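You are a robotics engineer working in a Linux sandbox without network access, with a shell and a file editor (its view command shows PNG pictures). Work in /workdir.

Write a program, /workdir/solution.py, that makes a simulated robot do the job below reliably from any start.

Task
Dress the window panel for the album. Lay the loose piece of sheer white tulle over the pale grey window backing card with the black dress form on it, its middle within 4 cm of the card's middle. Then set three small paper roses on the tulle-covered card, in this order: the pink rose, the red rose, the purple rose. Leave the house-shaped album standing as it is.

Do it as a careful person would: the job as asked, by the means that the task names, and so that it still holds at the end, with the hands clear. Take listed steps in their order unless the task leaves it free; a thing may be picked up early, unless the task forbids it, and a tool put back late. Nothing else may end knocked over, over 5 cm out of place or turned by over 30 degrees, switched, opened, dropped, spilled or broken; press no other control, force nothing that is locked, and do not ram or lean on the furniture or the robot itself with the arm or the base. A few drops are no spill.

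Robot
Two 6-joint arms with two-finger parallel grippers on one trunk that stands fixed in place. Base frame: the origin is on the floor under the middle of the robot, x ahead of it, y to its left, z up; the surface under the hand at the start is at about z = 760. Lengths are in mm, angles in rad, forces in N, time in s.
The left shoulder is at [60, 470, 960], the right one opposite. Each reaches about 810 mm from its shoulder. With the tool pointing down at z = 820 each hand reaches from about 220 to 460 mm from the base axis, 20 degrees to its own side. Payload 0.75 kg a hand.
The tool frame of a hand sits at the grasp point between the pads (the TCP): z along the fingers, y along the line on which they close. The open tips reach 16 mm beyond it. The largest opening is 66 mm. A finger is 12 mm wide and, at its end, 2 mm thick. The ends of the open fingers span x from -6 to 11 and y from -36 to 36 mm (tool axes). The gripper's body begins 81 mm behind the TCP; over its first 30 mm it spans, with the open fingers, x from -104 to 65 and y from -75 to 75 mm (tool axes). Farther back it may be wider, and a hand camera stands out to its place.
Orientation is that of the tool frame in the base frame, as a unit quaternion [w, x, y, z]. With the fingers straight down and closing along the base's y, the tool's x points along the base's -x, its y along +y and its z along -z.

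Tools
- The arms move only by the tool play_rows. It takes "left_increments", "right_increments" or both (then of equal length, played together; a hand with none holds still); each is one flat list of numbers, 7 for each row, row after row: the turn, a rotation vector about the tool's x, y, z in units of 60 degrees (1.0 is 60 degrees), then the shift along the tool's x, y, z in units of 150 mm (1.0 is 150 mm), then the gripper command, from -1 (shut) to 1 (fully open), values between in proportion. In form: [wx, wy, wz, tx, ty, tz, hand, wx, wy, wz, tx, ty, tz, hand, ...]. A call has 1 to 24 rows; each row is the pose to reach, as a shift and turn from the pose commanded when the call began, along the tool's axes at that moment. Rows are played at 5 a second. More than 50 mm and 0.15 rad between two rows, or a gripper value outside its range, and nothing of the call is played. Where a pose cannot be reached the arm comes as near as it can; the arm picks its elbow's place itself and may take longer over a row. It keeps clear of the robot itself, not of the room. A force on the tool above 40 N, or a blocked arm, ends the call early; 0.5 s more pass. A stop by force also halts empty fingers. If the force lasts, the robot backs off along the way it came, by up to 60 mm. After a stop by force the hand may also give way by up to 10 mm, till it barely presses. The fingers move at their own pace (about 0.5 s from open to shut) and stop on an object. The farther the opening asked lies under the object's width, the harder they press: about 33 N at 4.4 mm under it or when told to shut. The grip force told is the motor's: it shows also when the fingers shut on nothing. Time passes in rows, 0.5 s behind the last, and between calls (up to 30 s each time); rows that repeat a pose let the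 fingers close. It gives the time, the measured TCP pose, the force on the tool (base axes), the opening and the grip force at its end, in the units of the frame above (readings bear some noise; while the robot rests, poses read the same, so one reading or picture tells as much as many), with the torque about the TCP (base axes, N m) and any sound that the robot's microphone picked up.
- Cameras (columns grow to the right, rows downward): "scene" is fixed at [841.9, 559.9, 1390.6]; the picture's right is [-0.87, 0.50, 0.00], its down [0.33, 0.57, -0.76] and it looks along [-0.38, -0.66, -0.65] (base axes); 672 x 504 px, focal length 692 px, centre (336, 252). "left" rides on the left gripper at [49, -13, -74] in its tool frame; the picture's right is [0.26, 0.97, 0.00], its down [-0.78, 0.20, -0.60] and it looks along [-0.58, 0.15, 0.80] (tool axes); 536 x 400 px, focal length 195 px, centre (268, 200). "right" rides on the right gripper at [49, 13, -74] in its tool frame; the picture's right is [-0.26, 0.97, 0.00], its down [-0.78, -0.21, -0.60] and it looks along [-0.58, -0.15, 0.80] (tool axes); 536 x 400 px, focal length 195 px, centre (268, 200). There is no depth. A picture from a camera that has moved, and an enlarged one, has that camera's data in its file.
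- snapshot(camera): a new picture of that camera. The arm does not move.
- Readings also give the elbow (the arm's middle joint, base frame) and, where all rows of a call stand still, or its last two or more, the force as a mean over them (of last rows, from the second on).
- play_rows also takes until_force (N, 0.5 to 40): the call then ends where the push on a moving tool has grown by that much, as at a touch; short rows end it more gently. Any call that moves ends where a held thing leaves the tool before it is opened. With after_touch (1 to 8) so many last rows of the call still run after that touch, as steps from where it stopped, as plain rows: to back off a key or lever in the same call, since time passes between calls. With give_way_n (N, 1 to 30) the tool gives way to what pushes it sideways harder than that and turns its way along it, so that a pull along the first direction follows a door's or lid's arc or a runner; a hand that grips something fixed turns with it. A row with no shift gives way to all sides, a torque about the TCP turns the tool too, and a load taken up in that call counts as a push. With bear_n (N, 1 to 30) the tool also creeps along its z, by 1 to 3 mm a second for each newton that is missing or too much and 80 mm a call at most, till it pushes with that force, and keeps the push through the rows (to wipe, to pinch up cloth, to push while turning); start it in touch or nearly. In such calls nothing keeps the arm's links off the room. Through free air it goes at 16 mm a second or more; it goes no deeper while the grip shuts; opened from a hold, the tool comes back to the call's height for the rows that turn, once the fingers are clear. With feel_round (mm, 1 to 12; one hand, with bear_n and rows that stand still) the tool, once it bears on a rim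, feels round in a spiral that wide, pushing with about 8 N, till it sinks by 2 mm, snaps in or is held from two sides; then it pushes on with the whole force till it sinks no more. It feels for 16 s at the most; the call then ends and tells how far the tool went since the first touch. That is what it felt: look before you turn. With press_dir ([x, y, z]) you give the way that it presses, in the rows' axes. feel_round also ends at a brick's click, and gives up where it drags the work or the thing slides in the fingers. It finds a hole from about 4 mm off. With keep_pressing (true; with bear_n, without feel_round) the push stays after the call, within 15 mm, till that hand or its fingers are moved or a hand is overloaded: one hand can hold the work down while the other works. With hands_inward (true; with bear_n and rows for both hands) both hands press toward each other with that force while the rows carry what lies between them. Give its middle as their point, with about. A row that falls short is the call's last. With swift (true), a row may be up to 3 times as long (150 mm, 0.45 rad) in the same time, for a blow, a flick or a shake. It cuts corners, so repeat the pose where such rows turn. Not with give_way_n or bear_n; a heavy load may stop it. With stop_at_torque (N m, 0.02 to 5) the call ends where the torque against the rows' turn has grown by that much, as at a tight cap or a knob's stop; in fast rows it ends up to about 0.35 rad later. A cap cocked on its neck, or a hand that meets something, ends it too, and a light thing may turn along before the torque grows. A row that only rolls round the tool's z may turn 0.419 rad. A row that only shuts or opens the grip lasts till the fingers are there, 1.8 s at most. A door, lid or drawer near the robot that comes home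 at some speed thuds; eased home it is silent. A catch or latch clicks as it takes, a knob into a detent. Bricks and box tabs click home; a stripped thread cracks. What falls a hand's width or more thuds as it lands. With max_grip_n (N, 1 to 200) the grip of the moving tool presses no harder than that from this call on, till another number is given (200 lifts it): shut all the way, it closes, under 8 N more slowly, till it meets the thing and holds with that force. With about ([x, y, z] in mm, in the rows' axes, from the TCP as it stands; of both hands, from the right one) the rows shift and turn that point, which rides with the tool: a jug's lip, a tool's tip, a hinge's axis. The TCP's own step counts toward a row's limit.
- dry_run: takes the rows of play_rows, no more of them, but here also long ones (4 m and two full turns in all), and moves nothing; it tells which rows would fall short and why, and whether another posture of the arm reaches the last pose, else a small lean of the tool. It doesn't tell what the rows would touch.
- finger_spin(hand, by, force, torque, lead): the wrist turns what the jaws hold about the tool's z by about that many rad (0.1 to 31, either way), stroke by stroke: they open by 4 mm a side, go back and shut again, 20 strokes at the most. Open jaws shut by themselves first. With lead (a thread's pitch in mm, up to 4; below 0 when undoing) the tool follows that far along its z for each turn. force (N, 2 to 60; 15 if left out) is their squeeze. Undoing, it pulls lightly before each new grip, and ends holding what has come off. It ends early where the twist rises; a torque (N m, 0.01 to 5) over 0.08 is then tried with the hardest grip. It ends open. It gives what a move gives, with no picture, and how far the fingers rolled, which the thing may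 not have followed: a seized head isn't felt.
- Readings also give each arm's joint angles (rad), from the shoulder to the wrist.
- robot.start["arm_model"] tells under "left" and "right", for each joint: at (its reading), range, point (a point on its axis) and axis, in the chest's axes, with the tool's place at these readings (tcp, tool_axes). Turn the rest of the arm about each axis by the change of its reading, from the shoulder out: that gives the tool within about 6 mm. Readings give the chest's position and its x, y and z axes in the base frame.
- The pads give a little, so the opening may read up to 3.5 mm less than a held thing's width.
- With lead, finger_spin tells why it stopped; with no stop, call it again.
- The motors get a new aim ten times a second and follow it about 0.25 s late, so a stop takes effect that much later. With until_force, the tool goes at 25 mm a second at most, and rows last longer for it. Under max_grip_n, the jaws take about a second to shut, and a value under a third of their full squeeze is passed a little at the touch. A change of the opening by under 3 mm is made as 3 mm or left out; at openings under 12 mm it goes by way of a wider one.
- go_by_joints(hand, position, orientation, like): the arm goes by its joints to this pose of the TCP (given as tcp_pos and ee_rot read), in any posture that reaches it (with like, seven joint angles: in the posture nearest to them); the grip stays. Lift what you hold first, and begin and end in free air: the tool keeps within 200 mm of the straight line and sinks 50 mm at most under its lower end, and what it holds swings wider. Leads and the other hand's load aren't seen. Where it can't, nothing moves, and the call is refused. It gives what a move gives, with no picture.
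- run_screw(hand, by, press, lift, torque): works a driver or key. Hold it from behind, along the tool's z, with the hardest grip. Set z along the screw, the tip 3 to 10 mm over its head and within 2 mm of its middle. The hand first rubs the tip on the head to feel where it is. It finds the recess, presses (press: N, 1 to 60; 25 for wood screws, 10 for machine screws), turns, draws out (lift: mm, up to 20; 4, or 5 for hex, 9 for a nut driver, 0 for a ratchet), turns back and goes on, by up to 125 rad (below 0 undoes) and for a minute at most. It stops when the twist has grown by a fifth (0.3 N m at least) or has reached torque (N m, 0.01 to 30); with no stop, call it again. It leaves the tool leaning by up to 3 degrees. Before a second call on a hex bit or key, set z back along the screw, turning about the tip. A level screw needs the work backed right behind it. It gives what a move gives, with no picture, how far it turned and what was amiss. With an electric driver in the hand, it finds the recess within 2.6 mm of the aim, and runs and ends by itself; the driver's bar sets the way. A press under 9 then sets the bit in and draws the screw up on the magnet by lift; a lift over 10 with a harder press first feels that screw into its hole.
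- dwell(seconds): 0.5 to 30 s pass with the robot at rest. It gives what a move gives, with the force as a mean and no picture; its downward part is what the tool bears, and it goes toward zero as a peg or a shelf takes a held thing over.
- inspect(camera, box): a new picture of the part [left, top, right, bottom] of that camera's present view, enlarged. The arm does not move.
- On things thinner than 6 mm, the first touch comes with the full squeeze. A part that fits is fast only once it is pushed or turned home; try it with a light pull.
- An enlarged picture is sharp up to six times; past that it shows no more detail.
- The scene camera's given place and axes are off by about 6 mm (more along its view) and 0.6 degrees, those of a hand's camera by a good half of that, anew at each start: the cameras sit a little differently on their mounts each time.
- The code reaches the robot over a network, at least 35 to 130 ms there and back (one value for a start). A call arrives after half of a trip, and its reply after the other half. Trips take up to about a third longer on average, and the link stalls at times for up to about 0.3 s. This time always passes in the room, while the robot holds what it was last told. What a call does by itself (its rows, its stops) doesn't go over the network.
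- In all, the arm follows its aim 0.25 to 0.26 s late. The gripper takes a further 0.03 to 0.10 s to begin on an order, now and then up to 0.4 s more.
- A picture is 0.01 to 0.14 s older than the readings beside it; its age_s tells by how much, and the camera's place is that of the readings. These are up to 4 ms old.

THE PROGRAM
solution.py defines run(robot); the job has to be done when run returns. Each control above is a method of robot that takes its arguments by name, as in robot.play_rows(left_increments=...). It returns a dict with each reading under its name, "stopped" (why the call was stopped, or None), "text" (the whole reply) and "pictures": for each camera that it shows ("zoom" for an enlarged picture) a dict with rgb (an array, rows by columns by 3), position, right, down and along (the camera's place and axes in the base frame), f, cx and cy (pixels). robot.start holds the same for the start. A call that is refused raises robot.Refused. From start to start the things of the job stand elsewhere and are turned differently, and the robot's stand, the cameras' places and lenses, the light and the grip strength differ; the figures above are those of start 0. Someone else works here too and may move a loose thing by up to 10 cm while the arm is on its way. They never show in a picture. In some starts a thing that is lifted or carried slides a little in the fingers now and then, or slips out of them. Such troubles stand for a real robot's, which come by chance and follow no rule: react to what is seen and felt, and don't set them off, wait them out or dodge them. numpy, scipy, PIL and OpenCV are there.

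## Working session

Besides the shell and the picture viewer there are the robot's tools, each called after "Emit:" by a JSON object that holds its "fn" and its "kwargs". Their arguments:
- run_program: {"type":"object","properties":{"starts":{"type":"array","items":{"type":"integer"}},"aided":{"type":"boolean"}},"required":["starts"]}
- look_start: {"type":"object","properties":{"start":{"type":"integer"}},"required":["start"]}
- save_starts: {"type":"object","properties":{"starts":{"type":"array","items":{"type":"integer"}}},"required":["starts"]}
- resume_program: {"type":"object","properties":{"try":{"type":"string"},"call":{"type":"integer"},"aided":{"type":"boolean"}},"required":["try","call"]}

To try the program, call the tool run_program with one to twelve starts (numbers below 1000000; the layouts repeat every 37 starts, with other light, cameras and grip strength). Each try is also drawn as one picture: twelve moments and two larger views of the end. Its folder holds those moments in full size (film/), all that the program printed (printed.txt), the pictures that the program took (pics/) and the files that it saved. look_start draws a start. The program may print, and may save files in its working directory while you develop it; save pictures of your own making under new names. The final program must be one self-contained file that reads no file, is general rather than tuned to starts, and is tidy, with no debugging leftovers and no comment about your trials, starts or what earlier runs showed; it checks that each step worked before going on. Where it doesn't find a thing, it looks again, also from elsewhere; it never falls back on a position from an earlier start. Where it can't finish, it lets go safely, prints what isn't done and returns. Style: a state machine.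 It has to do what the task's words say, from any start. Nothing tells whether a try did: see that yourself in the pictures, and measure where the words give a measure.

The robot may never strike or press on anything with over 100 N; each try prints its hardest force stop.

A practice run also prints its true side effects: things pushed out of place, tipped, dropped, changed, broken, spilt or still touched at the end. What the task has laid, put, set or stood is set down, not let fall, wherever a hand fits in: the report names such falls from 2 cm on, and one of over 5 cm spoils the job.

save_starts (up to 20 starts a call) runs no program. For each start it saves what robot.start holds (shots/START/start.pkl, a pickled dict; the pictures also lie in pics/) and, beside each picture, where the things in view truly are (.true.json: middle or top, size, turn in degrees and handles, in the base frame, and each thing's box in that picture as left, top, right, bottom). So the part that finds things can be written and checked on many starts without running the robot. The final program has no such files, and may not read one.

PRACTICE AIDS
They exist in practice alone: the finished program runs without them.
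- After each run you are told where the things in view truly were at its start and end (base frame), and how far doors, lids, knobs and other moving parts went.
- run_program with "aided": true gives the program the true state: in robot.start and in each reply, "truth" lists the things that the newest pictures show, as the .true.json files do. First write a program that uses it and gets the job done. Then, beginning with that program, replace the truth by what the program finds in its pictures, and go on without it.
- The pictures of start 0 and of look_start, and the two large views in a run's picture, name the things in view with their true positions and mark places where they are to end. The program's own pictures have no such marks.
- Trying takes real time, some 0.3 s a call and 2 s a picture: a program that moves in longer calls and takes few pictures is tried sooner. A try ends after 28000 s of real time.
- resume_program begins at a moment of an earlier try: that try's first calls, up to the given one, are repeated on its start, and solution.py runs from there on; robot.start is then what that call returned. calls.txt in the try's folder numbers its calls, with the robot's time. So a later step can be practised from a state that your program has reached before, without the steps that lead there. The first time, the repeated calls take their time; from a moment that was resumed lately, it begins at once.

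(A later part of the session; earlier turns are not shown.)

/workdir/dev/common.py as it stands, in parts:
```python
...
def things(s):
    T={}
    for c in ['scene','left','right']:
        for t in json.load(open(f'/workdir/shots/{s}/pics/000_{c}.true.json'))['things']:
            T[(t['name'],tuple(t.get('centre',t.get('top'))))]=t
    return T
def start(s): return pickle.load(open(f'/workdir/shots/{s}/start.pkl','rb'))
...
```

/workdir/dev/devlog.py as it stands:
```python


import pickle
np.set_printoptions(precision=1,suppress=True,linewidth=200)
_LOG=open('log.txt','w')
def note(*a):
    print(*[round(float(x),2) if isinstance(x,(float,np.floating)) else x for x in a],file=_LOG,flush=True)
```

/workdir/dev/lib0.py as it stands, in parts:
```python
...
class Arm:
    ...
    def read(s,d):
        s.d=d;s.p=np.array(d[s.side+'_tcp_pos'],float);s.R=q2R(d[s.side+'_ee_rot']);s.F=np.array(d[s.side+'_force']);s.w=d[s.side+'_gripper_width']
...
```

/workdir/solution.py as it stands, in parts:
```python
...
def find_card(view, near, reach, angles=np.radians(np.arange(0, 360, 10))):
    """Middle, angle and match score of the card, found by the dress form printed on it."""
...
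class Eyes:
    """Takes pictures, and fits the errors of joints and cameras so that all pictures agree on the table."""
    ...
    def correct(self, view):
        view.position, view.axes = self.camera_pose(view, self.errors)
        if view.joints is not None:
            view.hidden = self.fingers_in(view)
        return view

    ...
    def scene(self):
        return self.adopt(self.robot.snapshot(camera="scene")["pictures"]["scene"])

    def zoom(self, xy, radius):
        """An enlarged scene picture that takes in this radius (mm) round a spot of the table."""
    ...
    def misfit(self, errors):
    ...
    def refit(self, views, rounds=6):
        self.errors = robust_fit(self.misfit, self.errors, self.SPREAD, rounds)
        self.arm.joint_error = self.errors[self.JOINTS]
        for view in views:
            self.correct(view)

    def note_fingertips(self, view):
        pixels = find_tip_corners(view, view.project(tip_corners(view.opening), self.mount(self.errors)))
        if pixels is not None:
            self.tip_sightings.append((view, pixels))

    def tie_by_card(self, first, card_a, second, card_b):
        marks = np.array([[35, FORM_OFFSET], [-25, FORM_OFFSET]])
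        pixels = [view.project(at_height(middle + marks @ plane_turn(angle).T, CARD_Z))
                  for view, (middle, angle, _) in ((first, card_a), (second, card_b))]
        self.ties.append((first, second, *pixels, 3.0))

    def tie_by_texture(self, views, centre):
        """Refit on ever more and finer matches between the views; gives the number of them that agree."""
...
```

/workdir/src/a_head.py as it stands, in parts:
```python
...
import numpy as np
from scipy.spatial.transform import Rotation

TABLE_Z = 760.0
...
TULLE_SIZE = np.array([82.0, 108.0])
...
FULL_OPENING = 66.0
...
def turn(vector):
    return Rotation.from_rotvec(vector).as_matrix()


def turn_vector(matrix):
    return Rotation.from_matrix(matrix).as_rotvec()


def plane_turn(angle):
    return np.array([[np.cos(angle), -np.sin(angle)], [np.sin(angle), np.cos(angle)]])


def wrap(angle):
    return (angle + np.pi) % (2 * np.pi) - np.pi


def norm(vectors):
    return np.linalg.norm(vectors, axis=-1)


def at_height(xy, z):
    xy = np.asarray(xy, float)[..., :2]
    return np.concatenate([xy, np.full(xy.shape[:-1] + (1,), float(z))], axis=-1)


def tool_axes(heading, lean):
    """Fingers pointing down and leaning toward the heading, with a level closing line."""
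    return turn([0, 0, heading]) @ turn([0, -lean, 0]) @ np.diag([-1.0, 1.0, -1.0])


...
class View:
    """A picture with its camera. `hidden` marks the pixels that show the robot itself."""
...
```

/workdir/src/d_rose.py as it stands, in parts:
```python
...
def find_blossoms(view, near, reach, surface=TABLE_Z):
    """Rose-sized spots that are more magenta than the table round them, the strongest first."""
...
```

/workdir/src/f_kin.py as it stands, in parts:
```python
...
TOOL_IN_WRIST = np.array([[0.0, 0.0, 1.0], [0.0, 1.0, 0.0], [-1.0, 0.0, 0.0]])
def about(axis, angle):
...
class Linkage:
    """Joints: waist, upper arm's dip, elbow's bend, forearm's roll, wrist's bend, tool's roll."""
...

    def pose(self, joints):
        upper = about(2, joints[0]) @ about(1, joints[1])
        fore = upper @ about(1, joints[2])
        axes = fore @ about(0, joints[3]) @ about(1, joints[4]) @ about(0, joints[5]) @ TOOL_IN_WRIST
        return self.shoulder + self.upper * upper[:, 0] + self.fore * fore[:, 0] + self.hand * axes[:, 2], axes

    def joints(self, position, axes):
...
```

```bash
cd /workdir; cp src/g_arm.py dev/old_g_arm.py
python - <<'E'
s=open('/workdir/src/f_kin.py').read()
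s=s.replace('''    def pose(self, joints):
        upper = about(2, joints[0]) @ about(1, joints[1])
        fore = upper @ about(1, joints[2])
        axes = fore @ about(0, joints[3]) @ about(1, joints[4]) @ about(0, joints[5]) @ TOOL_IN_WRIST
        return self.shoulder + self.upper * upper[:, 0] + self.fore * fore[:, 0] + self.hand * axes[:, 2], axes
''','''    def elbow(self, joints):
        return self.shoulder + self.upper * (about(2, joints[0]) @ about(1, joints[1]))[:, 0]

    def pose(self, joints):
        fore = about(2, joints[0]) @ about(1, joints[1] + joints[2])
        axes = fore @ about(0, joints[3]) @ about(1, joints[4]) @ about(0, joints[5]) @ TOOL_IN_WRIST
        return self.elbow(joints) + self.fore * fore[:, 0] + self.hand * axes[:, 2], axes
''')
open('/workdir/src/f_kin.py','w').write(s)
s=open('/workdir/src/a_head.py').read()
s=s.replace('''def at_height(xy, z):''','''def toward(angle):
    return np.array([np.cos(angle), np.sin(angle)])


def bearing(origin, target):
    return np.arctan2(target[1] - origin[1], target[0] - origin[0])


def at_height(xy, z):''')
s=s.replace("from scipy.spatial.transform","from scipy.spatial import cKDTree\nfrom scipy.spatial.transform")
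open('/workdir/src/a_head.py','w').write(s)
E
cat > src/g_arm.py <<'E'


TIP = np.array([2.5, 0.0, 16.0])
TIP_HALF_WIDTH = 6.0
ROWS_PER_CALL = 24


class Stance(namedtuple("Stance", "place height heading lean")):
    """The fingertips' middle over the table, the z of their lowest edge, and how the fingers lean."""

    def pose(self):
        axes = tool_axes(self.heading, self.lean)
        return at_height(self.place, self.height + TIP_HALF_WIDTH * abs(np.sin(self.lean))) - axes @ TIP, axes

    def at(self, height):
        return self._replace(height=height)


def between(begin, end, shift, angle):
    """Poses after the first up to the second, no farther apart than the shift and the angle."""
    swing = turn_vector(begin[1].T @ end[1])
    count = int(max(1, np.ceil(norm(end[0] - begin[0]) / shift), np.ceil(norm(swing) / angle)))
    return [(begin[0] + part * (end[0] - begin[0]), begin[1] @ turn(part * swing))
            for part in np.arange(1, count + 1) / count]


class Arm:
    """One arm, moved by the true place of its fingertips, with the joints' errors and friction made up for."""

    def __init__(self, robot, side):
        self.robot, self.side = robot, side
        self.linkage = Linkage(robot.start, side)
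        self.joint_error = np.zeros(6)
        self.lead_trim = np.zeros((2, 6))
        self.asked_opening = FULL_OPENING
        self.take_in(robot.start)
        self.aim = self.reading
        camera = View(robot.start["pictures"][side])
        position, axes = self.reading
        self.mount = (camera.position - position) @ axes, axes.T @ camera.axes

    def take_in(self, reply):
        w, x, y, z = reply[self.side + "_ee_rot"]
        self.reading = np.array(reply[self.side + "_tcp_pos"], float), Rotation.from_quat([x, y, z, w]).as_matrix()
        self.joints = self.linkage.joints(*self.reading)
        self.opening = reply[self.side + "_gripper_width"]

    @property
    def stance(self):
        position, axes = self.linkage.pose(self.joints + self.joint_error)
        tip = position + axes @ TIP
        lean = np.arctan2(-axes[2, 0], -axes[2, 2])
        return Stance(tip[:2], tip[2] - TIP_HALF_WIDTH * abs(np.sin(lean)), np.arctan2(-axes[0, 1], axes[1, 1]), lean)

    def outward(self, place):
        return bearing(self.linkage.shoulder, place)

    def line(self, begin, end, pace):
        """Stances along a straight line, with the hand turning the way that its wrist allows."""
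        ends = np.array([[*place, height, self.outward(place) + wrap(heading - self.outward(place)), lean]
                         for place, height, heading, lean in (begin, end)])
        change = ends[1] - ends[0]
        count = int(np.ceil(max(norm(change[:3]) / pace, norm(change[3:]) / 0.11, 1)))
        return [Stance(row[:2], *row[2:]) for row in np.linspace(*ends, count + 1)[1:]]

    def leads(self, joints):
        """How far each joint's aim has to lie ahead for the joint to turn backward, or forward."""
        lever = (self.linkage.upper * np.cos(joints[1]) + self.linkage.fore * np.cos(joints[1] + joints[2])) / 450
        backward = [-0.0025, 0.005 - 0.033 * lever, -0.011, -0.003, -0.006, -0.002]
        forward = [0.0025, 0.023 - 0.010 * lever, 0.007, 0.003, 0.003, 0.002]
        return np.array([backward, forward]) + self.lead_trim

    def learn_leads(self, before, share):
        lead = self.linkage.joints(*self.aim) - self.joints
        for way, sign in enumerate((-1, 1)):
            slid = (share == way) & (sign * (self.joints - before) > 0.006)
            self.lead_trim[way] += 0.7 * slid * np.clip(lead - self.leads(self.joints)[way], -0.006, 0.006)
        self.lead_trim = np.clip(self.lead_trim, -0.012, 0.012)

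    def play(self, aims, **options):
        """Play the aims (poses as the motors read them). False if the arm was stopped or fell short."""
        for first in range(0, len(aims), ROWS_PER_CALL):
            chunk = aims[first:first + ROWS_PER_CALL]
            origin, frame = self.aim
            rows = [np.r_[turn_vector(frame.T @ axes) / (np.pi / 3), (position - origin) @ frame / 150,
                          2 * self.asked_opening / FULL_OPENING - 1] for position, axes in chunk]
            reply = self.robot.play_rows(**{self.side + "_increments": np.ravel(rows).tolist()}, **options)
            self.take_in(reply)
            if reply["stopped"] or "out of reach" in reply["text"]:
                note("halted", reply["text"].split("\n")[-2:])
                self.aim = self.reading
                return False
            self.aim = chunk[-1]
        return True

    def move(self, *stances, pace=30.0, in_free_air=True):
        """Go through the stances in straight lines at this pace (mm a row)."""
        before = last = self.joints
        backward, forward = self.leads(last)
        share = np.clip((self.linkage.joints(*self.aim) - last - backward) / np.maximum(forward - backward, 1e-3), 0, 1)
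        aims = [self.aim]
        for begin, end in zip((self.stance,) + stances, stances):
            for stance in self.line(begin, end, pace):
                joints = self.linkage.joints(*stance.pose()) - self.joint_error
                backward, forward = self.leads(joints)
                share = np.clip(share + (joints - last) / 0.002, 0, 1)
                aims += between(aims[-1], self.linkage.pose(joints + backward + share * (forward - backward)), 48, 0.14)
                last = joints
        arrived = self.play(aims[1:] + aims[-1:])
        if arrived and in_free_air:
            self.learn_leads(before, share)
        note("   mv", np.r_[stance.place, stance.height], np.degrees(stance[2:]), "err", np.r_[self.stance.place - stance.place, self.stance.height - stance.height], self.opening)
        return arrived

    def grip(self, opening, force=200.0, rows=2):
        self.asked_opening = opening
        return self.play([self.aim] * rows, max_grip_n=force)

    def touch_down(self, stance):
        """Lower the fingertips in small steps till they stop following, near the stance's height."""
        self.move(stance.at(stance.height + 8), pace=6)
        heights = [self.stance.height]
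        for goal in np.arange(stance.height + 6, stance.height - 16, -2.0):
            self.move(stance.at(goal), in_free_air=False)
            heights.append(self.stance.height)
            if heights[-1] - goal > 2.5 and heights[-2] - heights[-1] < 0.7:
                return True
        return False
E
cat > src/i_plan.py <<'E'


# ---------------------------------------------------------------- keeping clear

STAND_CORNER = np.array([180.0, 600.0, 833.0])
ARM_FOOT = np.array([85.0, 980.0])
CLEAR_Z = 1030.0


def hand_skin(opening):
    """Points on the fingers, the gripper's body and its camera, in the tool frame."""
    depths = np.linspace(-16, 200, 19)
    thickness = np.interp(depths, [-16, 55, 111], [7, 20, 35])
    width = np.interp(depths, [-16, 55, 111, 200], [opening / 2 + 3, opening / 2 + 40, opening / 2 + 42, 35])
    points = [np.c_[2 + a * thickness, b * width, -depths] for a in (-1, 1) for b in (-1, 1)]
    bulges = ((-104, -95), (-104, -125), (-70, -85), (42, -66), (62, -70), (68, -88))
    return np.vstack(points + [[(x, y, z) for y in (-28, 28) for x, z in bulges]])


def outside(excess):
    """Signed distance from a box, given by how much points exceed each of its bounds."""
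    return norm(np.maximum(excess, 0)) + np.minimum(excess.max(axis=-1), 0)


class Planner:
    """Rates stances and ways by the joints' ranges and by the room left to the robot's stand and to tall things."""

    def __init__(self, arm):
        self.arm = arm
        self.skin = hand_skin(44)
        self.tall_things = cKDTree(np.zeros((1, 3)))

    def cost(self, stance):
        linkage = self.arm.linkage
        position, axes = stance.pose()
        joints = linkage.joints(position, axes)
        _, dip, elbow, fore_roll, bend, roll = joints - self.arm.joint_error
        if not (-1.8 < dip < -0.19 and 0.35 < elbow < 2.8 and abs(fore_roll) < 1.9 and 0.25 < bend < 2.1 and abs(roll) < 2.95):
            return np.inf
        hand = position + self.skin @ axes.T
        to_stand = outside(np.c_[hand[:, 0], np.abs(hand[:, 1]), hand[:, 2]] - STAND_CORNER)
        to_foot = outside(np.c_[norm(hand[:, :2] - linkage.shoulder[:2]), hand[:, 2]] - ARM_FOOT)
        own_room = min(to_stand.min(), to_foot.min())
        if own_room < 10:
            return np.inf
        forearm = np.linspace(linkage.elbow(joints), position - linkage.hand * axes[:, 2], 6)
        room = min(self.tall_things.query(hand)[0].min(), self.tall_things.query(forearm)[0].min() - 35)
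        crowding = (max(0, 30 - own_room) / 10) ** 2 + (max(0, 70 - room) / 20) ** 2
        return crowding + (max(0, 0.75 - elbow) / 0.3) ** 2 + (max(0, 0.5 - bend) / 0.2) ** 2 + (fore_roll / 1.2) ** 2

    def way_cost(self, *stances):
        steps = [step for begin, end in zip(stances, stances[1:]) for step in self.arm.line(begin, end, 35)]
        return max(self.cost(step) for step in steps)

    def travel(self, goal, least_height=TABLE_Z + 50):
        """Rise, cross over as low as is safe, and come down to the goal."""
        here = self.arm.stance
        lowest = max(min(here.height, goal.height), least_height)
        ways = [(here.at(max(level, here.height)), goal.at(max(level, goal.height)), goal)
                for level in (lowest, max(lowest, 880), max(lowest, CLEAR_Z))]
        costs = [self.way_cost(here, *way) + 0.5 * rank for rank, way in enumerate(ways)]
        return np.isfinite(min(costs)) and self.arm.move(*ways[int(np.argmin(costs))])
E
cat > dev/e6.py <<'E'

class Spy:
    def __init__(s,r): s.r=r;s.start=r.start;s.last=r.start;s.Refused=r.Refused;s.T={};s.see(r.start)
    def see(s,r):
        for t in r.get('truth',[]):
            if t['name'] in('tulle piece','window backing') and 'centre' in t:s.T[t['name']]=t
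    def __getattr__(s,n):
        def f(**k):
            s.last=getattr(s.r,n)(**k);s.see(s.last);return s.last
        return f
def run(robot):
    robot=Spy(robot);KEEP=[]
    try: go(robot,KEEP)
    finally:
        pickle.dump([(tag,E.correct(v).__dict__,tr) for tag,E,v,tr in KEEP],open('views.pkl','wb'))
def go(robot,KEEP):
    D=np.radians
    c=np.array(robot.T['window backing']['centre'][:2]) if 'window backing' in robot.T else np.array(robot.T['tulle piece']['centre'][:2])+[163,5]
    side='right' if c[1]<-200 else 'left'
    o=Arm(robot,'left' if side=='right' else 'right');o.move(o.stance.at(1040),Stance(np.array([330,o.linkage.shoulder[1]]),1040,0,0))
    a=Arm(robot,side);E=Eyes(robot,a);P=Planner(a)
    def keep(tag,v): KEEP.append((tag,E,v,robot.last.get('truth')));return v
    def tn(tag):
        t=robot.T['tulle piece'];k=robot.T.get('window backing',{});note(tag,t['centre'],t['top_z'],t['lies_open'],t['own_corners'],'card',k.get('centre'),k.get('yaw'),a.opening)
    out=a.outward(c);sh=a.linkage.shoulder[:2];look=sh+toward(out)*np.clip(norm(c-sh)-170,300,440)
    a.move(a.stance.at(CLEAR_Z));V=[]
    for h in(80,48,16,-16,-48,-80):
        a.move(Stance(look,CLEAR_Z,out+D(h),0));V.append(keep('pan',E.hand()));E.note_fingertips(V[-1])
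    keep('scene',E.scene())
    S=keep('zoomcal',E.zoom(c,190));cs=find_card(S,c,60);V=[S,V[2],V[3]]
    for v in V[1:]:
        cv=find_card(v,c,80);note('card',cs,cv,len(E.tip_sightings))
        if cv[2]>.7 and cs[2]>.8:E.tie_by_card(S,find_card(S,c,40,[cs[1]]),v,cv);E.refit(V)
    ang=cs[1] if cs[2]>.8 else cv[1]
    for off,h,l,z in(([-70,50],-45,10,890),([-130,0],-10,15,860),([-70,120],-80,20,850),([-50,60],-48,35,830)):
        P.travel(Stance(c+plane_turn(ang)@off,z,ang+D(h),D(l)))
        v=keep('cal',E.hand());V.append(v);E.note_fingertips(v)
        cs=find_card(S,c,40,[ang]);cv=find_card(v,c,50,ang+np.radians([-10,0,10]))
        note('card',cs,cv,len(E.tip_sightings))
        if cv[2]>.7 and cs[2]>.8:E.tie_by_card(S,cs,v,cv);E.refit(V)
        note(np.degrees(E.errors[:6]),E.errors[9:12])
    n=E.tie_by_texture(V,c);cv=find_card(V[3],c,40,[ang]);note('cal',n,len(E.misfit(E.errors))//2,np.degrees(E.errors[:6]),E.errors[9:12],cv)
    gauge=cv[0]-robot.T['window backing']['centre'][:2];c=cv[0]
    W=36;h=ang+D(-50)
    t=np.array(robot.T['tulle piece']['centre'][:2])+gauge
    P.travel(Stance(t-40*toward(h),860,h,D(10)));keep('tulle_wood',E.hand());keep('tulle_wood_z',E.zoom(t,120));tn('before')
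    t=np.array(robot.T['tulle piece']['centre'][:2])+gauge
    off=plane_turn(ang)@(TULLE_SIZE/norm(TULLE_SIZE))*(norm(TULLE_SIZE)/2-16-W/2)
    st=Stance(t+off,TABLE_Z,h,D(25));a.asked_opening=W
    P.travel(st.at(790),790);ok=a.touch_down(st);z0=a.stance.height;note('touch',ok,z0)
    a.move(st.at(z0-4.5),in_free_air=False);a.grip(0,200,4);note('pinch',a.opening)
    H=CARRY[int(robot.start['left_tcp_pos'][2]*10)%len(CARRY)];note('carry',H)
    a.move(st.at(z0+H),pace=8);keep('held',E.hand());keep('held_z',E.zoom(t,120));tn('lifted')
    goal=c+off*(1-W/2/norm(off))
    en=min((Stance(goal,z0+H,h,D(l)) for l in range(25,49,3)),key=lambda s:P.cost(s.at(765))+(s.lean-D(25))**2*10)
    a.move(en,pace=12);keep('held',E.hand());keep('held_z',E.zoom(c,120));tn('over')
    a.move(en.at(z0+6),pace=6);a.grip(W+10,200,4);a.move(en.at(830),pace=10);keep('laid',E.hand());tn('laid')
    def overlook():
        s=min((Stance(c-d*toward(h),870,h,D(l)) for d in(50,80,110,140) for l in(0,10,20)),key=lambda s:P.cost(s)+(norm(s.place-c)+90*s.lean)/60)
        P.travel(s)
    overlook();keep('tulle_card',E.hand());keep('tulle_card_z',E.zoom(c,120));tn('end')
    sc=keep('scene',E.scene())
    R=[np.array(t['centre'][:2])+gauge for t in robot.start['truth'] if t['name']=='paper rose']
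    for k,r in enumerate(R):
        spot=c+toward(h)*26*(1-k)
        for it,hh in enumerate((70,70,22,22,22)):
            if it in(1,3,4) and moved<(25 if it==1 else 6):continue
            if it<3:
                put=min((Stance(spot,765,h+D(dh),D(l)) for dh in range(-45,46,15) for l in range(15,49,3)),key=lambda s:P.cost(s)+(s.lean-D(30))**2*10+(s.heading-h)**2)
                get=min((Stance(r,760,D(hd),D(l)) for hd in range(-180,180,15) for l in range(6,49,6)),key=lambda s:P.cost(s)+(s.lean-put.lean)**2*6+wrap(s.heading-put.heading)**2*.2)
            get=get._replace(place=r+toward(get.heading)*7*np.sin(get.lean));a.asked_opening=44
            P.travel(get.at(760+hh),760+min(hh,50));v=keep('rose%d_%d'%(k,hh),E.hand())
            B=[b for b in find_blossoms(v,r,130) if abs(b.warmth-b.ground_warmth-(0,.9,-.55)[k])<(.25,.5,.35)[k]]
            note('rose',k,r,B,[t['centre'] for t in robot.last['truth'] if t['name']=='paper rose'])
            if not B:break
            moved=norm(B[0].place-r);r=B[0].place
        if not B:continue
        get=get._replace(place=r+toward(get.heading)*7*np.sin(get.lean))
        ok=a.touch_down(get);z0=a.stance.height;v=keep('rose%d_0'%k,E.hand());B=find_blossoms(v,r,20,z0)
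        note('touch',ok,z0,[plane_turn(-get.heading)@(b.place-a.stance.place) for b in B])
        a.grip(0,6,4);note('grip',a.opening,robot.last[side+'_grasp_force']);a.move(get.at(z0+26),pace=8)
        put=put._replace(place=spot+toward(put.heading)*7*np.sin(put.lean))
        a.move(put.at(790),pace=18);v=keep('rose%d_held'%k,E.hand());B=find_blossoms(v,a.stance.place,20,a.stance.height)
        note('held',a.opening,[plane_turn(-put.heading)@(b.place-a.stance.place) for b in B])
        ok=a.touch_down(put);note('touch',ok,a.stance.height);a.grip(a.opening+12,200,3);a.move(put.at(800),pace=8)
        overlook();v=keep('rose%d_set'%k,E.hand());tn('set')
        note('set',spot,find_blossoms(v,c,70,765),[(t['centre'],t['tilt']) for t in robot.last['truth'] if t['name']=='paper rose'])
    keep('end_z',E.zoom(c,90));a.move(a.stance.at(950))
CARRY=(14,25,45)
E
cat src/*.py dev/devlog.py dev/e6.py > solution.py; python -m py_compile solution.py
```

```text
(no output)
```

Emit:
{"fn": "run_program", "kwargs": {"starts": [3,12], "aided": true}}

```text
start 3: the program ran to its end; ended at 173 s after 131 calls; force stops 0; side effects: none; picture: runs/010_start3/film.png
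truly, at the start (base frame, mm): tulle piece middle [304.0, 17.0, 763.0], its own corners [[258.0, 71.0, 760.0], [266.0, -36.0, 760.0], [348.0, -36.0, 760.0], [340.0, 71.0, 760.0]], 100% lying open; window backing top [467.0, 22.0, 763.0], turned -92.0 degrees; paper rose middle [472.0, 304.0, 764.0], turned -159.0 degrees; paper rose middle [607.0, 309.0, 764.0], turned -89.0 degrees; paper rose middle [406.0, 295.0, 764.0], turned 49.0 degrees; mini album middle [632.0, -172.0, 866.0], turned 58.0 degrees; window backing middle [467.0, 22.0, 762.0], turned -90.0 degrees; craft mat top [527.0, -68.0, 761.0], turned -90.0 degrees; large tulle bow knot middle [630.0, -228.0, 954.0], turned to -0.2 degrees (shut 0.0, open 188.0); large tulle bow middle [634.0, -237.0, 956.0], its own corners [[673.0, -193.0, 946.0], [629.0, -248.0, 978.0], [622.0, -263.0, 923.0], [601.0, -278.0, 932.0]], 33% lying open; dotted album page middle [630.0, -172.0, 850.0], turned to 2.7 degrees (shut 0.0, open 255.0); flowered album page middle [643.0, -184.0, 850.0], turned to 9.6 degrees (shut 0.0, open 255.0); striped album page middle [645.0, -190.0, 847.0], turned to 8.5 degrees (shut 0.0, open 255.0); small tulle bow knot middle [689.0, -164.0, 954.0], turned to -0.1 degrees (shut 0.0, open 188.0); small tulle bow middle [692.0, -167.0, 969.0], its own corners [[684.0, -191.0, 995.0], [695.0, -173.0, 999.0], [711.0, -154.0, 994.0], [677.0, -198.0, 987.0]], 23% lying open; album cover middle [671.0, -207.0, 860.0], turned to 24.8 degrees (shut 0.0, open 255.0)
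truly, at the end (base frame, mm): tulle piece middle [471.0, 11.0, 766.0], its own corners [[409.0, 45.0, 762.0], [455.0, -52.0, 762.0], [531.0, -21.0, 762.0], [486.0, 72.0, 771.0]], 100% lying open; window backing top [467.0, 21.0, 763.0], turned -92.0 degrees; paper rose middle [472.0, 304.0, 764.0], turned -159.0 degrees; paper rose middle [468.0, 24.0, 768.0], turned -110.0 degrees; paper rose middle [406.0, 295.0, 764.0], turned 49.0 degrees; mini album middle [632.0, -172.0, 866.0], turned 58.0 degrees; window backing middle [467.0, 21.0, 762.0], turned -90.0 degrees; craft mat top [527.0, -68.0, 761.0], turned -90.0 degrees; album twine middle [699.0, -92.0, 861.0]; dotted album page middle [630.0, -172.0, 850.0], turned to 2.6 degrees (shut 0.0, open 255.0); small tulle bow knot middle [689.0, -164.0, 954.0], turned to -0.1 degrees (shut 0.0, open 188.0); flowered album page middle [643.0, -184.0, 850.0], turned to 9.6 degrees (shut 0.0, open 255.0); small tulle bow middle [692.0, -167.0, 969.0], its own corners [[684.0, -191.0, 995.0], [695.0, -173.0, 999.0], [711.0, -155.0, 994.0], [677.0, -199.0, 987.0]], 23% lying open; striped album page middle [645.0, -190.0, 847.0], turned to 8.3 degrees (shut 0.0, open 255.0); large tulle bow knot middle [630.0, -228.0, 954.0], turned to -0.2 degrees (shut 0.0, open 188.0); large tulle bow middle [634.0, -237.0, 956.0], its own corners [[673.0, -193.0, 946.0], [629.0, -248.0, 978.0], [622.0, -263.0, 923.0], [601.0, -279.0, 932.0]], 33% lying open
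truly, parts that move: large tulle bow knot turns from 0 (shut) to 188 (open) degrees: -0.2 at the start, -0.2 to -0.2 on the way, -0.2 at the end; dotted album page turns from 0 (shut) to 255 (open) degrees: 2.7 at the start, 2.6 to 2.7 on the way, 2.6 at the end; flowered album page turns from 0 (shut) to 255 (open) degrees: 9.6 at the start, 9.6 to 9.6 on the way, 9.6 at the end; striped album page turns from 0 (shut) to 255 (open) degrees: 8.5 at the start, 8.3 to 8.5 on the way, 8.3 at the end; small tulle bow knot turns from 0 (shut) to 188 (open) degrees: -0.1 at the start, -0.1 to -0.1 on the way, -0.1 at the end; album cover turns from 0 (shut) to 255 (open) degrees: 24.8 at the start, 24.8 to 24.9 on the way, 24.9 at the end; desk lamp head turns from 0 (shut) to 50 (open) degrees: 0 at the start, 0 to 0 on the way, 0 at the end

start 12: the program ran to its end; ended at 188 s after 135 calls; force stops 0; side effects: none; picture: runs/010_start12/film.png
truly, at the start (base frame, mm): tulle piece middle [304.0, 67.0, 763.0], its own corners [[258.0, 121.0, 760.0], [266.0, 14.0, 760.0], [348.0, 14.0, 760.0], [340.0, 121.0, 760.0]], 100% lying open; window backing top [467.0, 72.0, 763.0], turned -92.0 degrees; paper rose middle [357.0, 374.0, 764.0], turned 153.0 degrees; paper rose middle [523.0, 289.0, 764.0], turned 91.0 degrees; paper rose middle [405.0, 282.0, 764.0], turned 34.0 degrees; mini album middle [624.0, -32.0, 866.0], turned 22.0 degrees; large tulle bow middle [589.0, -86.0, 956.0], its own corners [[645.0, -72.0, 946.0], [578.0, -92.0, 978.0], [564.0, -101.0, 923.0], [537.0, -101.0, 932.0]], 34% lying open; large tulle bow knot middle [590.0, -76.0, 954.0], turned to -0.1 degrees (shut 0.0, open 188.0); window backing middle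 [467.0, 72.0, 762.0], turned -90.0 degrees; craft mat top [527.0, -18.0, 761.0], turned -90.0 degrees; dotted album page middle [622.0, -30.0, 850.0], turned to 2.7 degrees (shut 0.0, open 255.0); striped album page middle [624.0, -53.0, 847.0], turned to 8.5 degrees (shut 0.0, open 255.0); flowered album page middle [626.0, -47.0, 850.0], turned to 9.6 degrees (shut 0.0, open 255.0); album cover middle [636.0, -83.0, 860.0], turned to 24.8 degrees (shut 0.0, open 255.0); small tulle bow knot middle [675.0, -57.0, 954.0], turned to -0.0 degrees (shut 0.0, open 188.0); small tulle bow middle [676.0, -62.0, 969.0], its own corners [[656.0, -77.0, 995.0], [675.0, -68.0, 999.0], [699.0, -62.0, 994.0], [646.0, -79.0, 987.0]], 23% lying open
truly, at the end (base frame, mm): tulle piece middle [485.0, 47.0, 766.0], its own corners [[417.0, 70.0, 764.0], [481.0, -18.0, 762.0], [549.0, 27.0, 762.0], [485.0, 106.0, 767.0]], 100% lying open; window backing top [468.0, 70.0, 763.0], turned -92.0 degrees; paper rose middle [442.0, 403.0, 764.0], turned 159.0 degrees; paper rose middle [470.0, 70.0, 768.0], turned 59.0 degrees; paper rose middle [405.0, 282.0, 764.0], turned 34.0 degrees; mini album middle [624.0, -32.0, 866.0], turned 22.0 degrees; window backing middle [468.0, 70.0, 762.0], turned -90.0 degrees; large tulle bow knot middle [590.0, -76.0, 954.0], turned to -0.1 degrees (shut 0.0, open 188.0); large tulle bow middle [589.0, -86.0, 956.0], its own corners [[645.0, -72.0, 946.0], [578.0, -93.0, 978.0], [564.0, -101.0, 923.0], [537.0, -101.0, 932.0]], 34% lying open; dotted album page middle [622.0, -30.0, 850.0], turned to 2.5 degrees (shut 0.0, open 255.0); craft mat top [527.0, -18.0, 761.0], turned -90.0 degrees; flowered album page middle [626.0, -47.0, 850.0],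 turned to 9.5 degrees (shut 0.0, open 255.0); striped album page middle [625.0, -53.0, 847.0], turned to 8.2 degrees (shut 0.0, open 255.0); small tulle bow knot middle [675.0, -58.0, 954.0], turned to -0.0 degrees (shut 0.0, open 188.0); small tulle bow middle [676.0, -62.0, 969.0], its own corners [[656.0, -77.0, 995.0], [675.0, -69.0, 999.0], [699.0, -63.0, 994.0], [646.0, -79.0, 987.0]], 23% lying open; album cover middle [636.0, -83.0, 860.0], turned to 24.9 degrees (shut 0.0, open 255.0)
truly, parts that move: large tulle bow knot turns from 0 (shut) to 188 (open) degrees: -0.1 at the start, -0.1 to -0.1 on the way, -0.1 at the end; dotted album page turns from 0 (shut) to 255 (open) degrees: 2.7 at the start, 2.5 to 2.7 on the way, 2.5 at the end; striped album page turns from 0 (shut) to 255 (open) degrees: 8.5 at the start, 8.2 to 8.5 on the way, 8.2 at the end; flowered album page turns from 0 (shut) to 255 (open) degrees: 9.6 at the start, 9.5 to 9.6 on the way, 9.5 at the end; album cover turns from 0 (shut) to 255 (open) degrees: 24.8 at the start, 24.8 to 24.9 on the way, 24.9 at the end; small tulle bow knot turns from 0 (shut) to 188 (open) degrees: -0 at the start, -0 to -0 on the way, -0 at the end
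```

```bash
cd /workdir; cut -c1-260 runs/010_start3/log.txt
```

```text
   mv [ 330. -470. 1040.] [0. 0.] err [-0.2 -1.3 -2. ] 65.9
   mv [ 386.2  152.2 1030. ] [-0.1 -0.6] err [ 0.9 -0.8 -1. ] 65.9
   mv [ 352.7  147.8 1030. ] [32.2  0. ] err [ 0.9 -0.   1.8] 65.9
   mv [ 352.7  147.8 1030. ] [0.2 0. ] err [ 0.  -1.4  0.4] 65.9
   mv [ 352.7  147.8 1030. ] [-31.8   0. ] err [-1.2  0.   0.4] 65.9
   mv [ 352.7  147.8 1030. ] [-63.8   0. ] err [-0.6  0.2 -2.3] 65.9
   mv [ 352.7  147.8 1030. ] [-95.8   0. ] err [-0.2 -0.   4.6] 65.9
   mv [ 352.7  147.8 1030. ] [-127.8    0. ] err [-0.1  0.2  0.9] 65.9
card (array([466.,  31.]), np.float64(0.0), 0.9422765374183655) (array([464.,  11.]), np.float64(-0.05235987755982974), 0.9537137746810913) 3
card (array([466.,  31.]), np.float64(0.0), 0.9422765374183655) (array([466.,  28.]), np.float64(-0.02617993877991509), 0.9278236627578735) 3
   mv [397.  72. 890.] [-45.  10.] err [-0.1  0.9  0.9] 65.9
card (array([467.,  28.]), np.float64(0.0), 0.9473917484283447) (array([465.,  28.]), np.float64(0.0), 0.9440089464187622) 4
[ 0.2  0.1  0.2  0.7  1.3 -1.8] [-3.8 -1.4 -0.5]
   mv [337.  22. 860.] [-10.  15.] err [ 0.5  0.5 -0.2] 65.9
card (array([466.,  29.]), np.float64(0.0), 0.943423330783844) (array([465.,  28.]), np.float64(0.0), 0.9444161057472229) 5
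[ 0.2  0.2  0.2  0.6  1.2 -2. ] [-3.8 -1.4 -0.5]
   mv [397. 142. 850.] [-80.  20.] err [ 1.5 -0.7  2.2] 65.9
card (array([466.,  28.]), np.float64(0.0), 0.9433056712150574) (array([464.,  31.]), np.float64(0.0), 0.9347588419914246) 6
[ 0.1  0.2  0.1  0.5  1.3 -2.2] [-3.8 -1.5 -0.5]
card (array([466.,  28.]), np.float64(0.0), 0.9476545453071594) (array([464.,  29.]), np.float64(0.0), 0.936438798904419) 7
[ 0.1  0.2  0.1  0.5  1.4 -2.2] [-3.9 -1.5 -0.5]
cal 336 350 [-0.   0.1  0.   0.5  1.4 -2.1] [-4.3 -1.5 -0.1] (array([463.,  27.]), np.float64(0.0), 0.9455675482749939)
   mv [274.3  52.6 860. ] [-50.  10.] err [-0.1  1.6  0.5] 65.9
before [304.0, 17.0, 763.0] 766.0 1.0 [[258.0, 71.0, 760.0], [266.0, -36.0, 760.0], [348.0, -36.0, 760.0], [340.0, 71.0, 760.0]] card [467.0, 22.0, 762.0] -90.0 65.9
   mv [320.4  48.9 790. ] [-50.  25.] err [-0.1 -0.1 -0.1] 35.9
   mv [320.4  48.9 768. ] [-50.  25.] err [ 0.9 -0.3 -0. ] 35.9
   mv [320.4  48.9 766. ] [-50.  25.] err [ 2.  -1.1  1.5] 35.9
   mv [320.4  48.9 764. ] [-50.  25.] err [ 2.3 -1.1  1.2] 35.9
   mv [320.4  48.9 762. ] [-50.  25.] err [ 2.2 -0.6  1.3] 35.9
   mv [320.4  48.9 760. ] [-50.  25.] err [ 2.  -0.3  0.6] 35.9
   mv [320.4  48.9 758. ] [-50.  25.] err [ 2.1 -0.3  1.1] 35.9
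   mv [320.4  48.9 756. ] [-50.  25.] err [ 2.7 -0.9  2.9] 35.9
touch True 758.94
   mv [320.4  48.9 754.4] [-50.  25.] err [ 2.8 -1.3  4.5] 35.9
pinch 1.6
carry 25
   mv [320.4  48.9 783.9] [-50.  25.] err [ 1.1 -0.2 -2.1] 1.6
lifted [322.0, 26.0, 777.0] 792.0 0.97 [[261.0, 61.0, 777.0], [310.0, -33.0, 760.0], [383.0, -1.0, 773.0], [338.0, 76.0, 782.0]] card [467.0, 22.0, 762.0] -90.0 1.6
   mv [472.6  39.6 783.9] [-50.  25.] err [-0.3 -0.1  0.8] 1.6
over [473.0, 17.0, 780.0] 795.0 0.95 [[412.0, 51.0, 781.0], [461.0, -43.0, 763.0], [534.0, -10.0, 776.0], [490.0, 67.0, 785.0]] card [467.0, 22.0, 762.0] -90.0 1.6
   mv [472.6  39.6 764.9] [-50.  25.] err [ 1.2 -1.2  0.6] 1.6
   mv [472.6  39.6 830. ] [-50.  25.] err [-0.7 -1.5 -0.1] 45.6
laid [473.0, 12.0, 766.0] 775.0 1.0 [[410.0, 46.0, 762.0], [457.0, -51.0, 762.0], [533.0, -20.0, 763.0], [489.0, 70.0, 767.0]] card [467.0, 22.0, 762.0] -90.0 45.6
   mv [430.9  65.3 870. ] [-50.   0.] err [-0.1 -0.7  1.2] 45.6
end [473.0, 12.0, 766.0] 775.0 1.0 [[410.0, 46.0, 762.0], [457.0, -51.0, 762.0], [533.0, -20.0, 763.0], [489.0, 70.0, 767.0]] card [467.0, 22.0, 762.0] -90.0 45.6
   mv [469.1 307.1 830. ] [-60.  18.] err [-0.3 -1.7 -0.6] 45.6
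rose 0 [468. 309.] [Blossom(place=array([465.9, 306.7]), strength=np.float64(0.29355512499809266), warmth=np.float32(0.4630146), ground_warmth=np.float32(0.52917266))] [[472.0, 304.0, 764.0], [607.0, 309.0, 764.0], [406.0, 295.0, 764.0]]
   mv [467.  304.8 782. ] [-60.  18.] err [ 0.  -1.8  1. ] 45.6
rose 0 [465.9 306.7] [Blossom(place=array([466.4, 306.5]), strength=np.float64(0.3017596769332886), warmth=np.float32(0.4675393), ground_warmth=np.float32(0.5478864))] [[472.0, 304.0, 764.0], [607.0, 309.0, 764.0], [406.0, 295.0, 764.0]]
   mv [467.5 304.6 768. ] [-60.  18.] err [-0.4 -2.3 -1.1] 45.6
   mv [467.5 304.6 766. ] [-60.  18.] err [-0.6 -2.  -0.4] 45.6
   mv [467.5 304.6 764. ] [-60.  18.] err [-0.4 -1.7  0.3] 45.6
   mv [467.5 304.6 762. ] [-60.  18.] err [-1.8 -0.8 -1.8] 45.6
   mv [467.5 304.6 760. ] [-60.  18.] err [ 0.  -1.7  0.6] 45.6
   mv [467.5 304.6 758. ] [-60.  18.] err [ 0.8 -2.7  1.2] 45.6
   mv [467.5 304.6 756. ] [-60.  18.] err [ 1.3 -2.4  3.1] 44.9
touch True 759.14 [array([-3.7,  0.6])]
grip 35.9 3.5
   mv [467.5 304.6 785.1] [-60.  18.] err [-0.4 -2.8 -0.9] 18.3
   mv [482.    4.4 790. ] [-50.  30.] err [ 1.   0.4 -0.8] 0.0
held 0.0 []
   mv [482.    4.4 773. ] [-50.  30.] err [ 1.3 -0.4  1.2] 0.0
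   mv [482.    4.4 771. ] [-50.  30.] err [1.2 0.2 0.9] 0.0
   mv [482.    4.4 769. ] [-50.  30.] err [2.4 0.4 2.7] 0.0
touch True 771.67
   mv [482.    4.4 800. ] [-50.  30.] err [0.6 0.3 0.4] 12.1
   mv [430.9  65.3 870. ] [-50.   0.] err [-0.3  0.1  0.9] 12.1
set [473.0, 12.0, 767.0] 775.0 1.0 [[410.0, 46.0, 762.0], [457.0, -51.0, 762.0], [532.0, -19.0, 762.0], [489.0, 70.0, 766.0]] card [467.0, 22.0, 762.0] -90.0 12.1
set [479.7   7.1] [] [([472.0, 304.0, 764.0], 0), ([607.0, 309.0, 764.0], 0), ([406.0, 295.0, 764.0], 0)]
   mv [605.5 312.6 830. ] [-30.  24.] err [ 3.2 -0.3  0.8] 44.1
rose 1 [603. 314.] [Blossom(place=array([600.1, 311.6]), strength=np.float64(0.7832470965385437), warmth=np.float32(1.2710829), ground_warmth=np.float32(0.34837675))] [[472.0, 304.0, 764.0], [607.0, 309.0, 764.0], [406.0, 295.0, 764.0]]
   mv [602.5 310.2 782. ] [-30.  24.] err [ 2.8 -2.2  2.3] 44.1
rose 1 [600.1 311.6] [Blossom(place=array([600.1, 312. ]), strength=np.float64(0.7304308891296387), warmth=np.float32(1.2970982), ground_warmth=np.float32(0.37954593))] [[472.0, 304.0, 764.0], [607.0, 309.0, 764.0], [406.0, 295.0, 764.0]]
   mv [602.6 310.6 768. ] [-30.  24.] err [-0.  -1.9  0.6] 44.1
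   mv [602.6 310.6 766. ] [-30.  24.] err [ 1.2 -2.3  1.6] 44.1
   mv [602.6 310.6 764. ] [-30.  24.] err [-0.2 -2.7  0.1] 44.1
   mv [602.6 310.6 762. ] [-30.  24.] err [-0.6 -2.1  0.5] 44.1
   mv [602.6 310.6 760. ] [-30.  24.] err [-1.6 -1.9  0.5] 44.1
   mv [602.6 310.6 758. ] [-30.  24.] err [ 0.7 -1.6  1.2] 44.1
   mv [602.6 310.6 756. ] [-30.  24.] err [ 0.8 -1.6  3.2] 44.1
touch True 759.25 [array([-2.7,  1.3])]
grip 19.5 6.6
   mv [602.6 310.6 785.2] [-30.  24.] err [-1.2 -2.7 -0.8] 19.5
   mv [465.   24.6 790. ] [-50.  27.] err [0.9 0.4 2.8] 19.5
held 19.5 [array([-2.8, -1.2])]
   mv [465.   24.6 773. ] [-50.  27.] err [ 0.2  1.7 -1.7] 19.5
   mv [465.   24.6 771. ] [-50.  27.] err [ 0.9  1.1 -0.6] 19.5
   mv [465.   24.6 769. ] [-50.  27.] err [1.6 0.3 0.4] 19.5
   mv [465.   24.6 767. ] [-50.  27.] err [1.4 0.8 0.4] 19.5
   mv [465.   24.6 765. ] [-50.  27.] err [1.  1.2 0.7] 19.5
   mv [465.   24.6 763. ] [-50.  27.] err [ 0.5  1.6 -0.6] 19.5
   mv [465.   24.6 761. ] [-50.  27.] err [0.7 1.5 1.3] 19.5
   mv [465.   24.6 759. ] [-50.  27.] err [1.9 0.5 3.5] 19.5
touch True 762.54
   mv [465.   24.6 800. ] [-50.  27.] err [ 1.3 -1.7  3. ] 31.6
   mv [430.9  65.3 870. ] [-50.   0.] err [-0.1 -0.1  0.4] 31.6
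set [473.0, 11.0, 766.0] 772.0 1.0 [[411.0, 46.0, 762.0], [456.0, -52.0, 762.0], [533.0, -22.0, 762.0], [488.0, 72.0, 771.0]] card [467.0, 21.0, 762.0] -90.0 31.6
set [463.  27.] [Blossom(place=array([464.6,  28.6]), strength=np.float64(0.676994013786316), warmth=np.float32(1.2571285), ground_warmth=np.float32(0.03605461))] [([472.0, 304.0, 764.0], 0), ([470.0, 25.0, 768.0], 1), ([406.0, 295.0, 764.0], 0)]
   mv [402.6 297.9 830. ] [-75.  18.] err [ 1.7 -1.4  2.1] 44.5
rose 2 [402. 300.] [Blossom(place=array([400.2, 297.8]), strength=np.float64(0.3980331552028656), warmth=np.float32(0.027166843), ground_warmth=np.float32(0.5057812))] [[472.0, 304.0, 764.0], [470.0, 25.0, 768.0], [406.0, 295.0, 764.0]]
   mv [400.7 295.8 782. ] [-75.  18.] err [-0.4 -2.4 -0.3] 44.5
rose 2 [400.2 297.8] [Blossom(place=array([400.4, 297.8]), strength=np.float64(0.4372474133968353), warmth=np.float32(0.05221176), ground_warmth=np.float32(0.52128696))] [[472.0, 304.0, 764.0], [470.0, 25.0, 768.0], [406.0, 295.0, 764.0]]
   mv [400.9 295.7 768. ] [-75.  18.] err [-0.6 -0.1 -0. ] 44.5
   mv [400.9 295.7 766. ] [-75.  18.] err [ 1.3 -1.6  0.4] 44.5
   mv [400.9 295.7 764. ] [-75.  18.] err [ 1.2 -1.8  1.1] 44.5
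   mv [400.9 295.7 762. ] [-75.  18.] err [-0.  -1.9  0.5] 44.5
   mv [400.9 295.7 760. ] [-75.  18.] err [ 0.4 -2.2  1.4] 44.5
   mv [400.9 295.7 758. ] [-75.  18.] err [-0.2 -1.7  1.6] 44.5
   mv [400.9 295.7 756. ] [-75.  18.] err [ 0.4 -1.6  3.5] 44.9
touch True 759.47 [array([-3. ,  0.2])]
grip 43.7 4.5
   mv [400.9 295.7 785.5] [-75.  18.] err [-0.1 -0.4 -0. ] 24.2
   mv [448.1  44.7 790. ] [-50.  24.] err [1.5 1.1 1.8] 0.4
held 0.4 []
   mv [448.1  44.7 773. ] [-50.  24.] err [2.6 0.6 1.6] 0.4
   mv [448.1  44.7 771. ] [-50.  24.] err [2.2 0.8 1.5] 0.4
   mv [448.1  44.7 769. ] [-50.  24.] err [ 2.7 -0.5  1.7] 0.4
   mv [448.1  44.7 767. ] [-50.  24.] err [ 1.3  0.8 -0.2] 0.4
   mv [448.1  44.7 765. ] [-50.  24.] err [1.9 0.2 0.5] 0.4
   mv [448.1  44.7 763. ] [-50.  24.] err [1.1 0.9 0.4] 0.4
   mv [448.1  44.7 761. ] [-50.  24.] err [2.5 0.1 1.6] 0.4
   mv [448.1  44.7 759. ] [-50.  24.] err [ 2.4 -1.3  3.3] 0.4
touch True 762.32
   mv [448.1  44.7 800. ] [-50.  24.] err [ 1.8 -0.7  1. ] 12.5
   mv [430.9  65.3 870. ] [-50.   0.] err [ 0.1  0.6 -0.5] 12.5
set [471.0, 11.0, 766.0] 772.0 1.0 [[409.0, 45.0, 762.0], [455.0, -52.0, 762.0], [531.0, -21.0, 762.0], [486.0, 72.0, 771.0]] card [467.0, 21.0, 762.0] -90.0 12.5
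set [446.3  46.9] [] [([472.0, 304.0, 764.0], 0), ([468.0, 24.0, 768.0], 3), ([406.0, 295.0, 764.0], 0)]
   mv [431.   65.9 950. ] [-49.9  -0.2] err [0.9 0.8 0.5] 12.5
```

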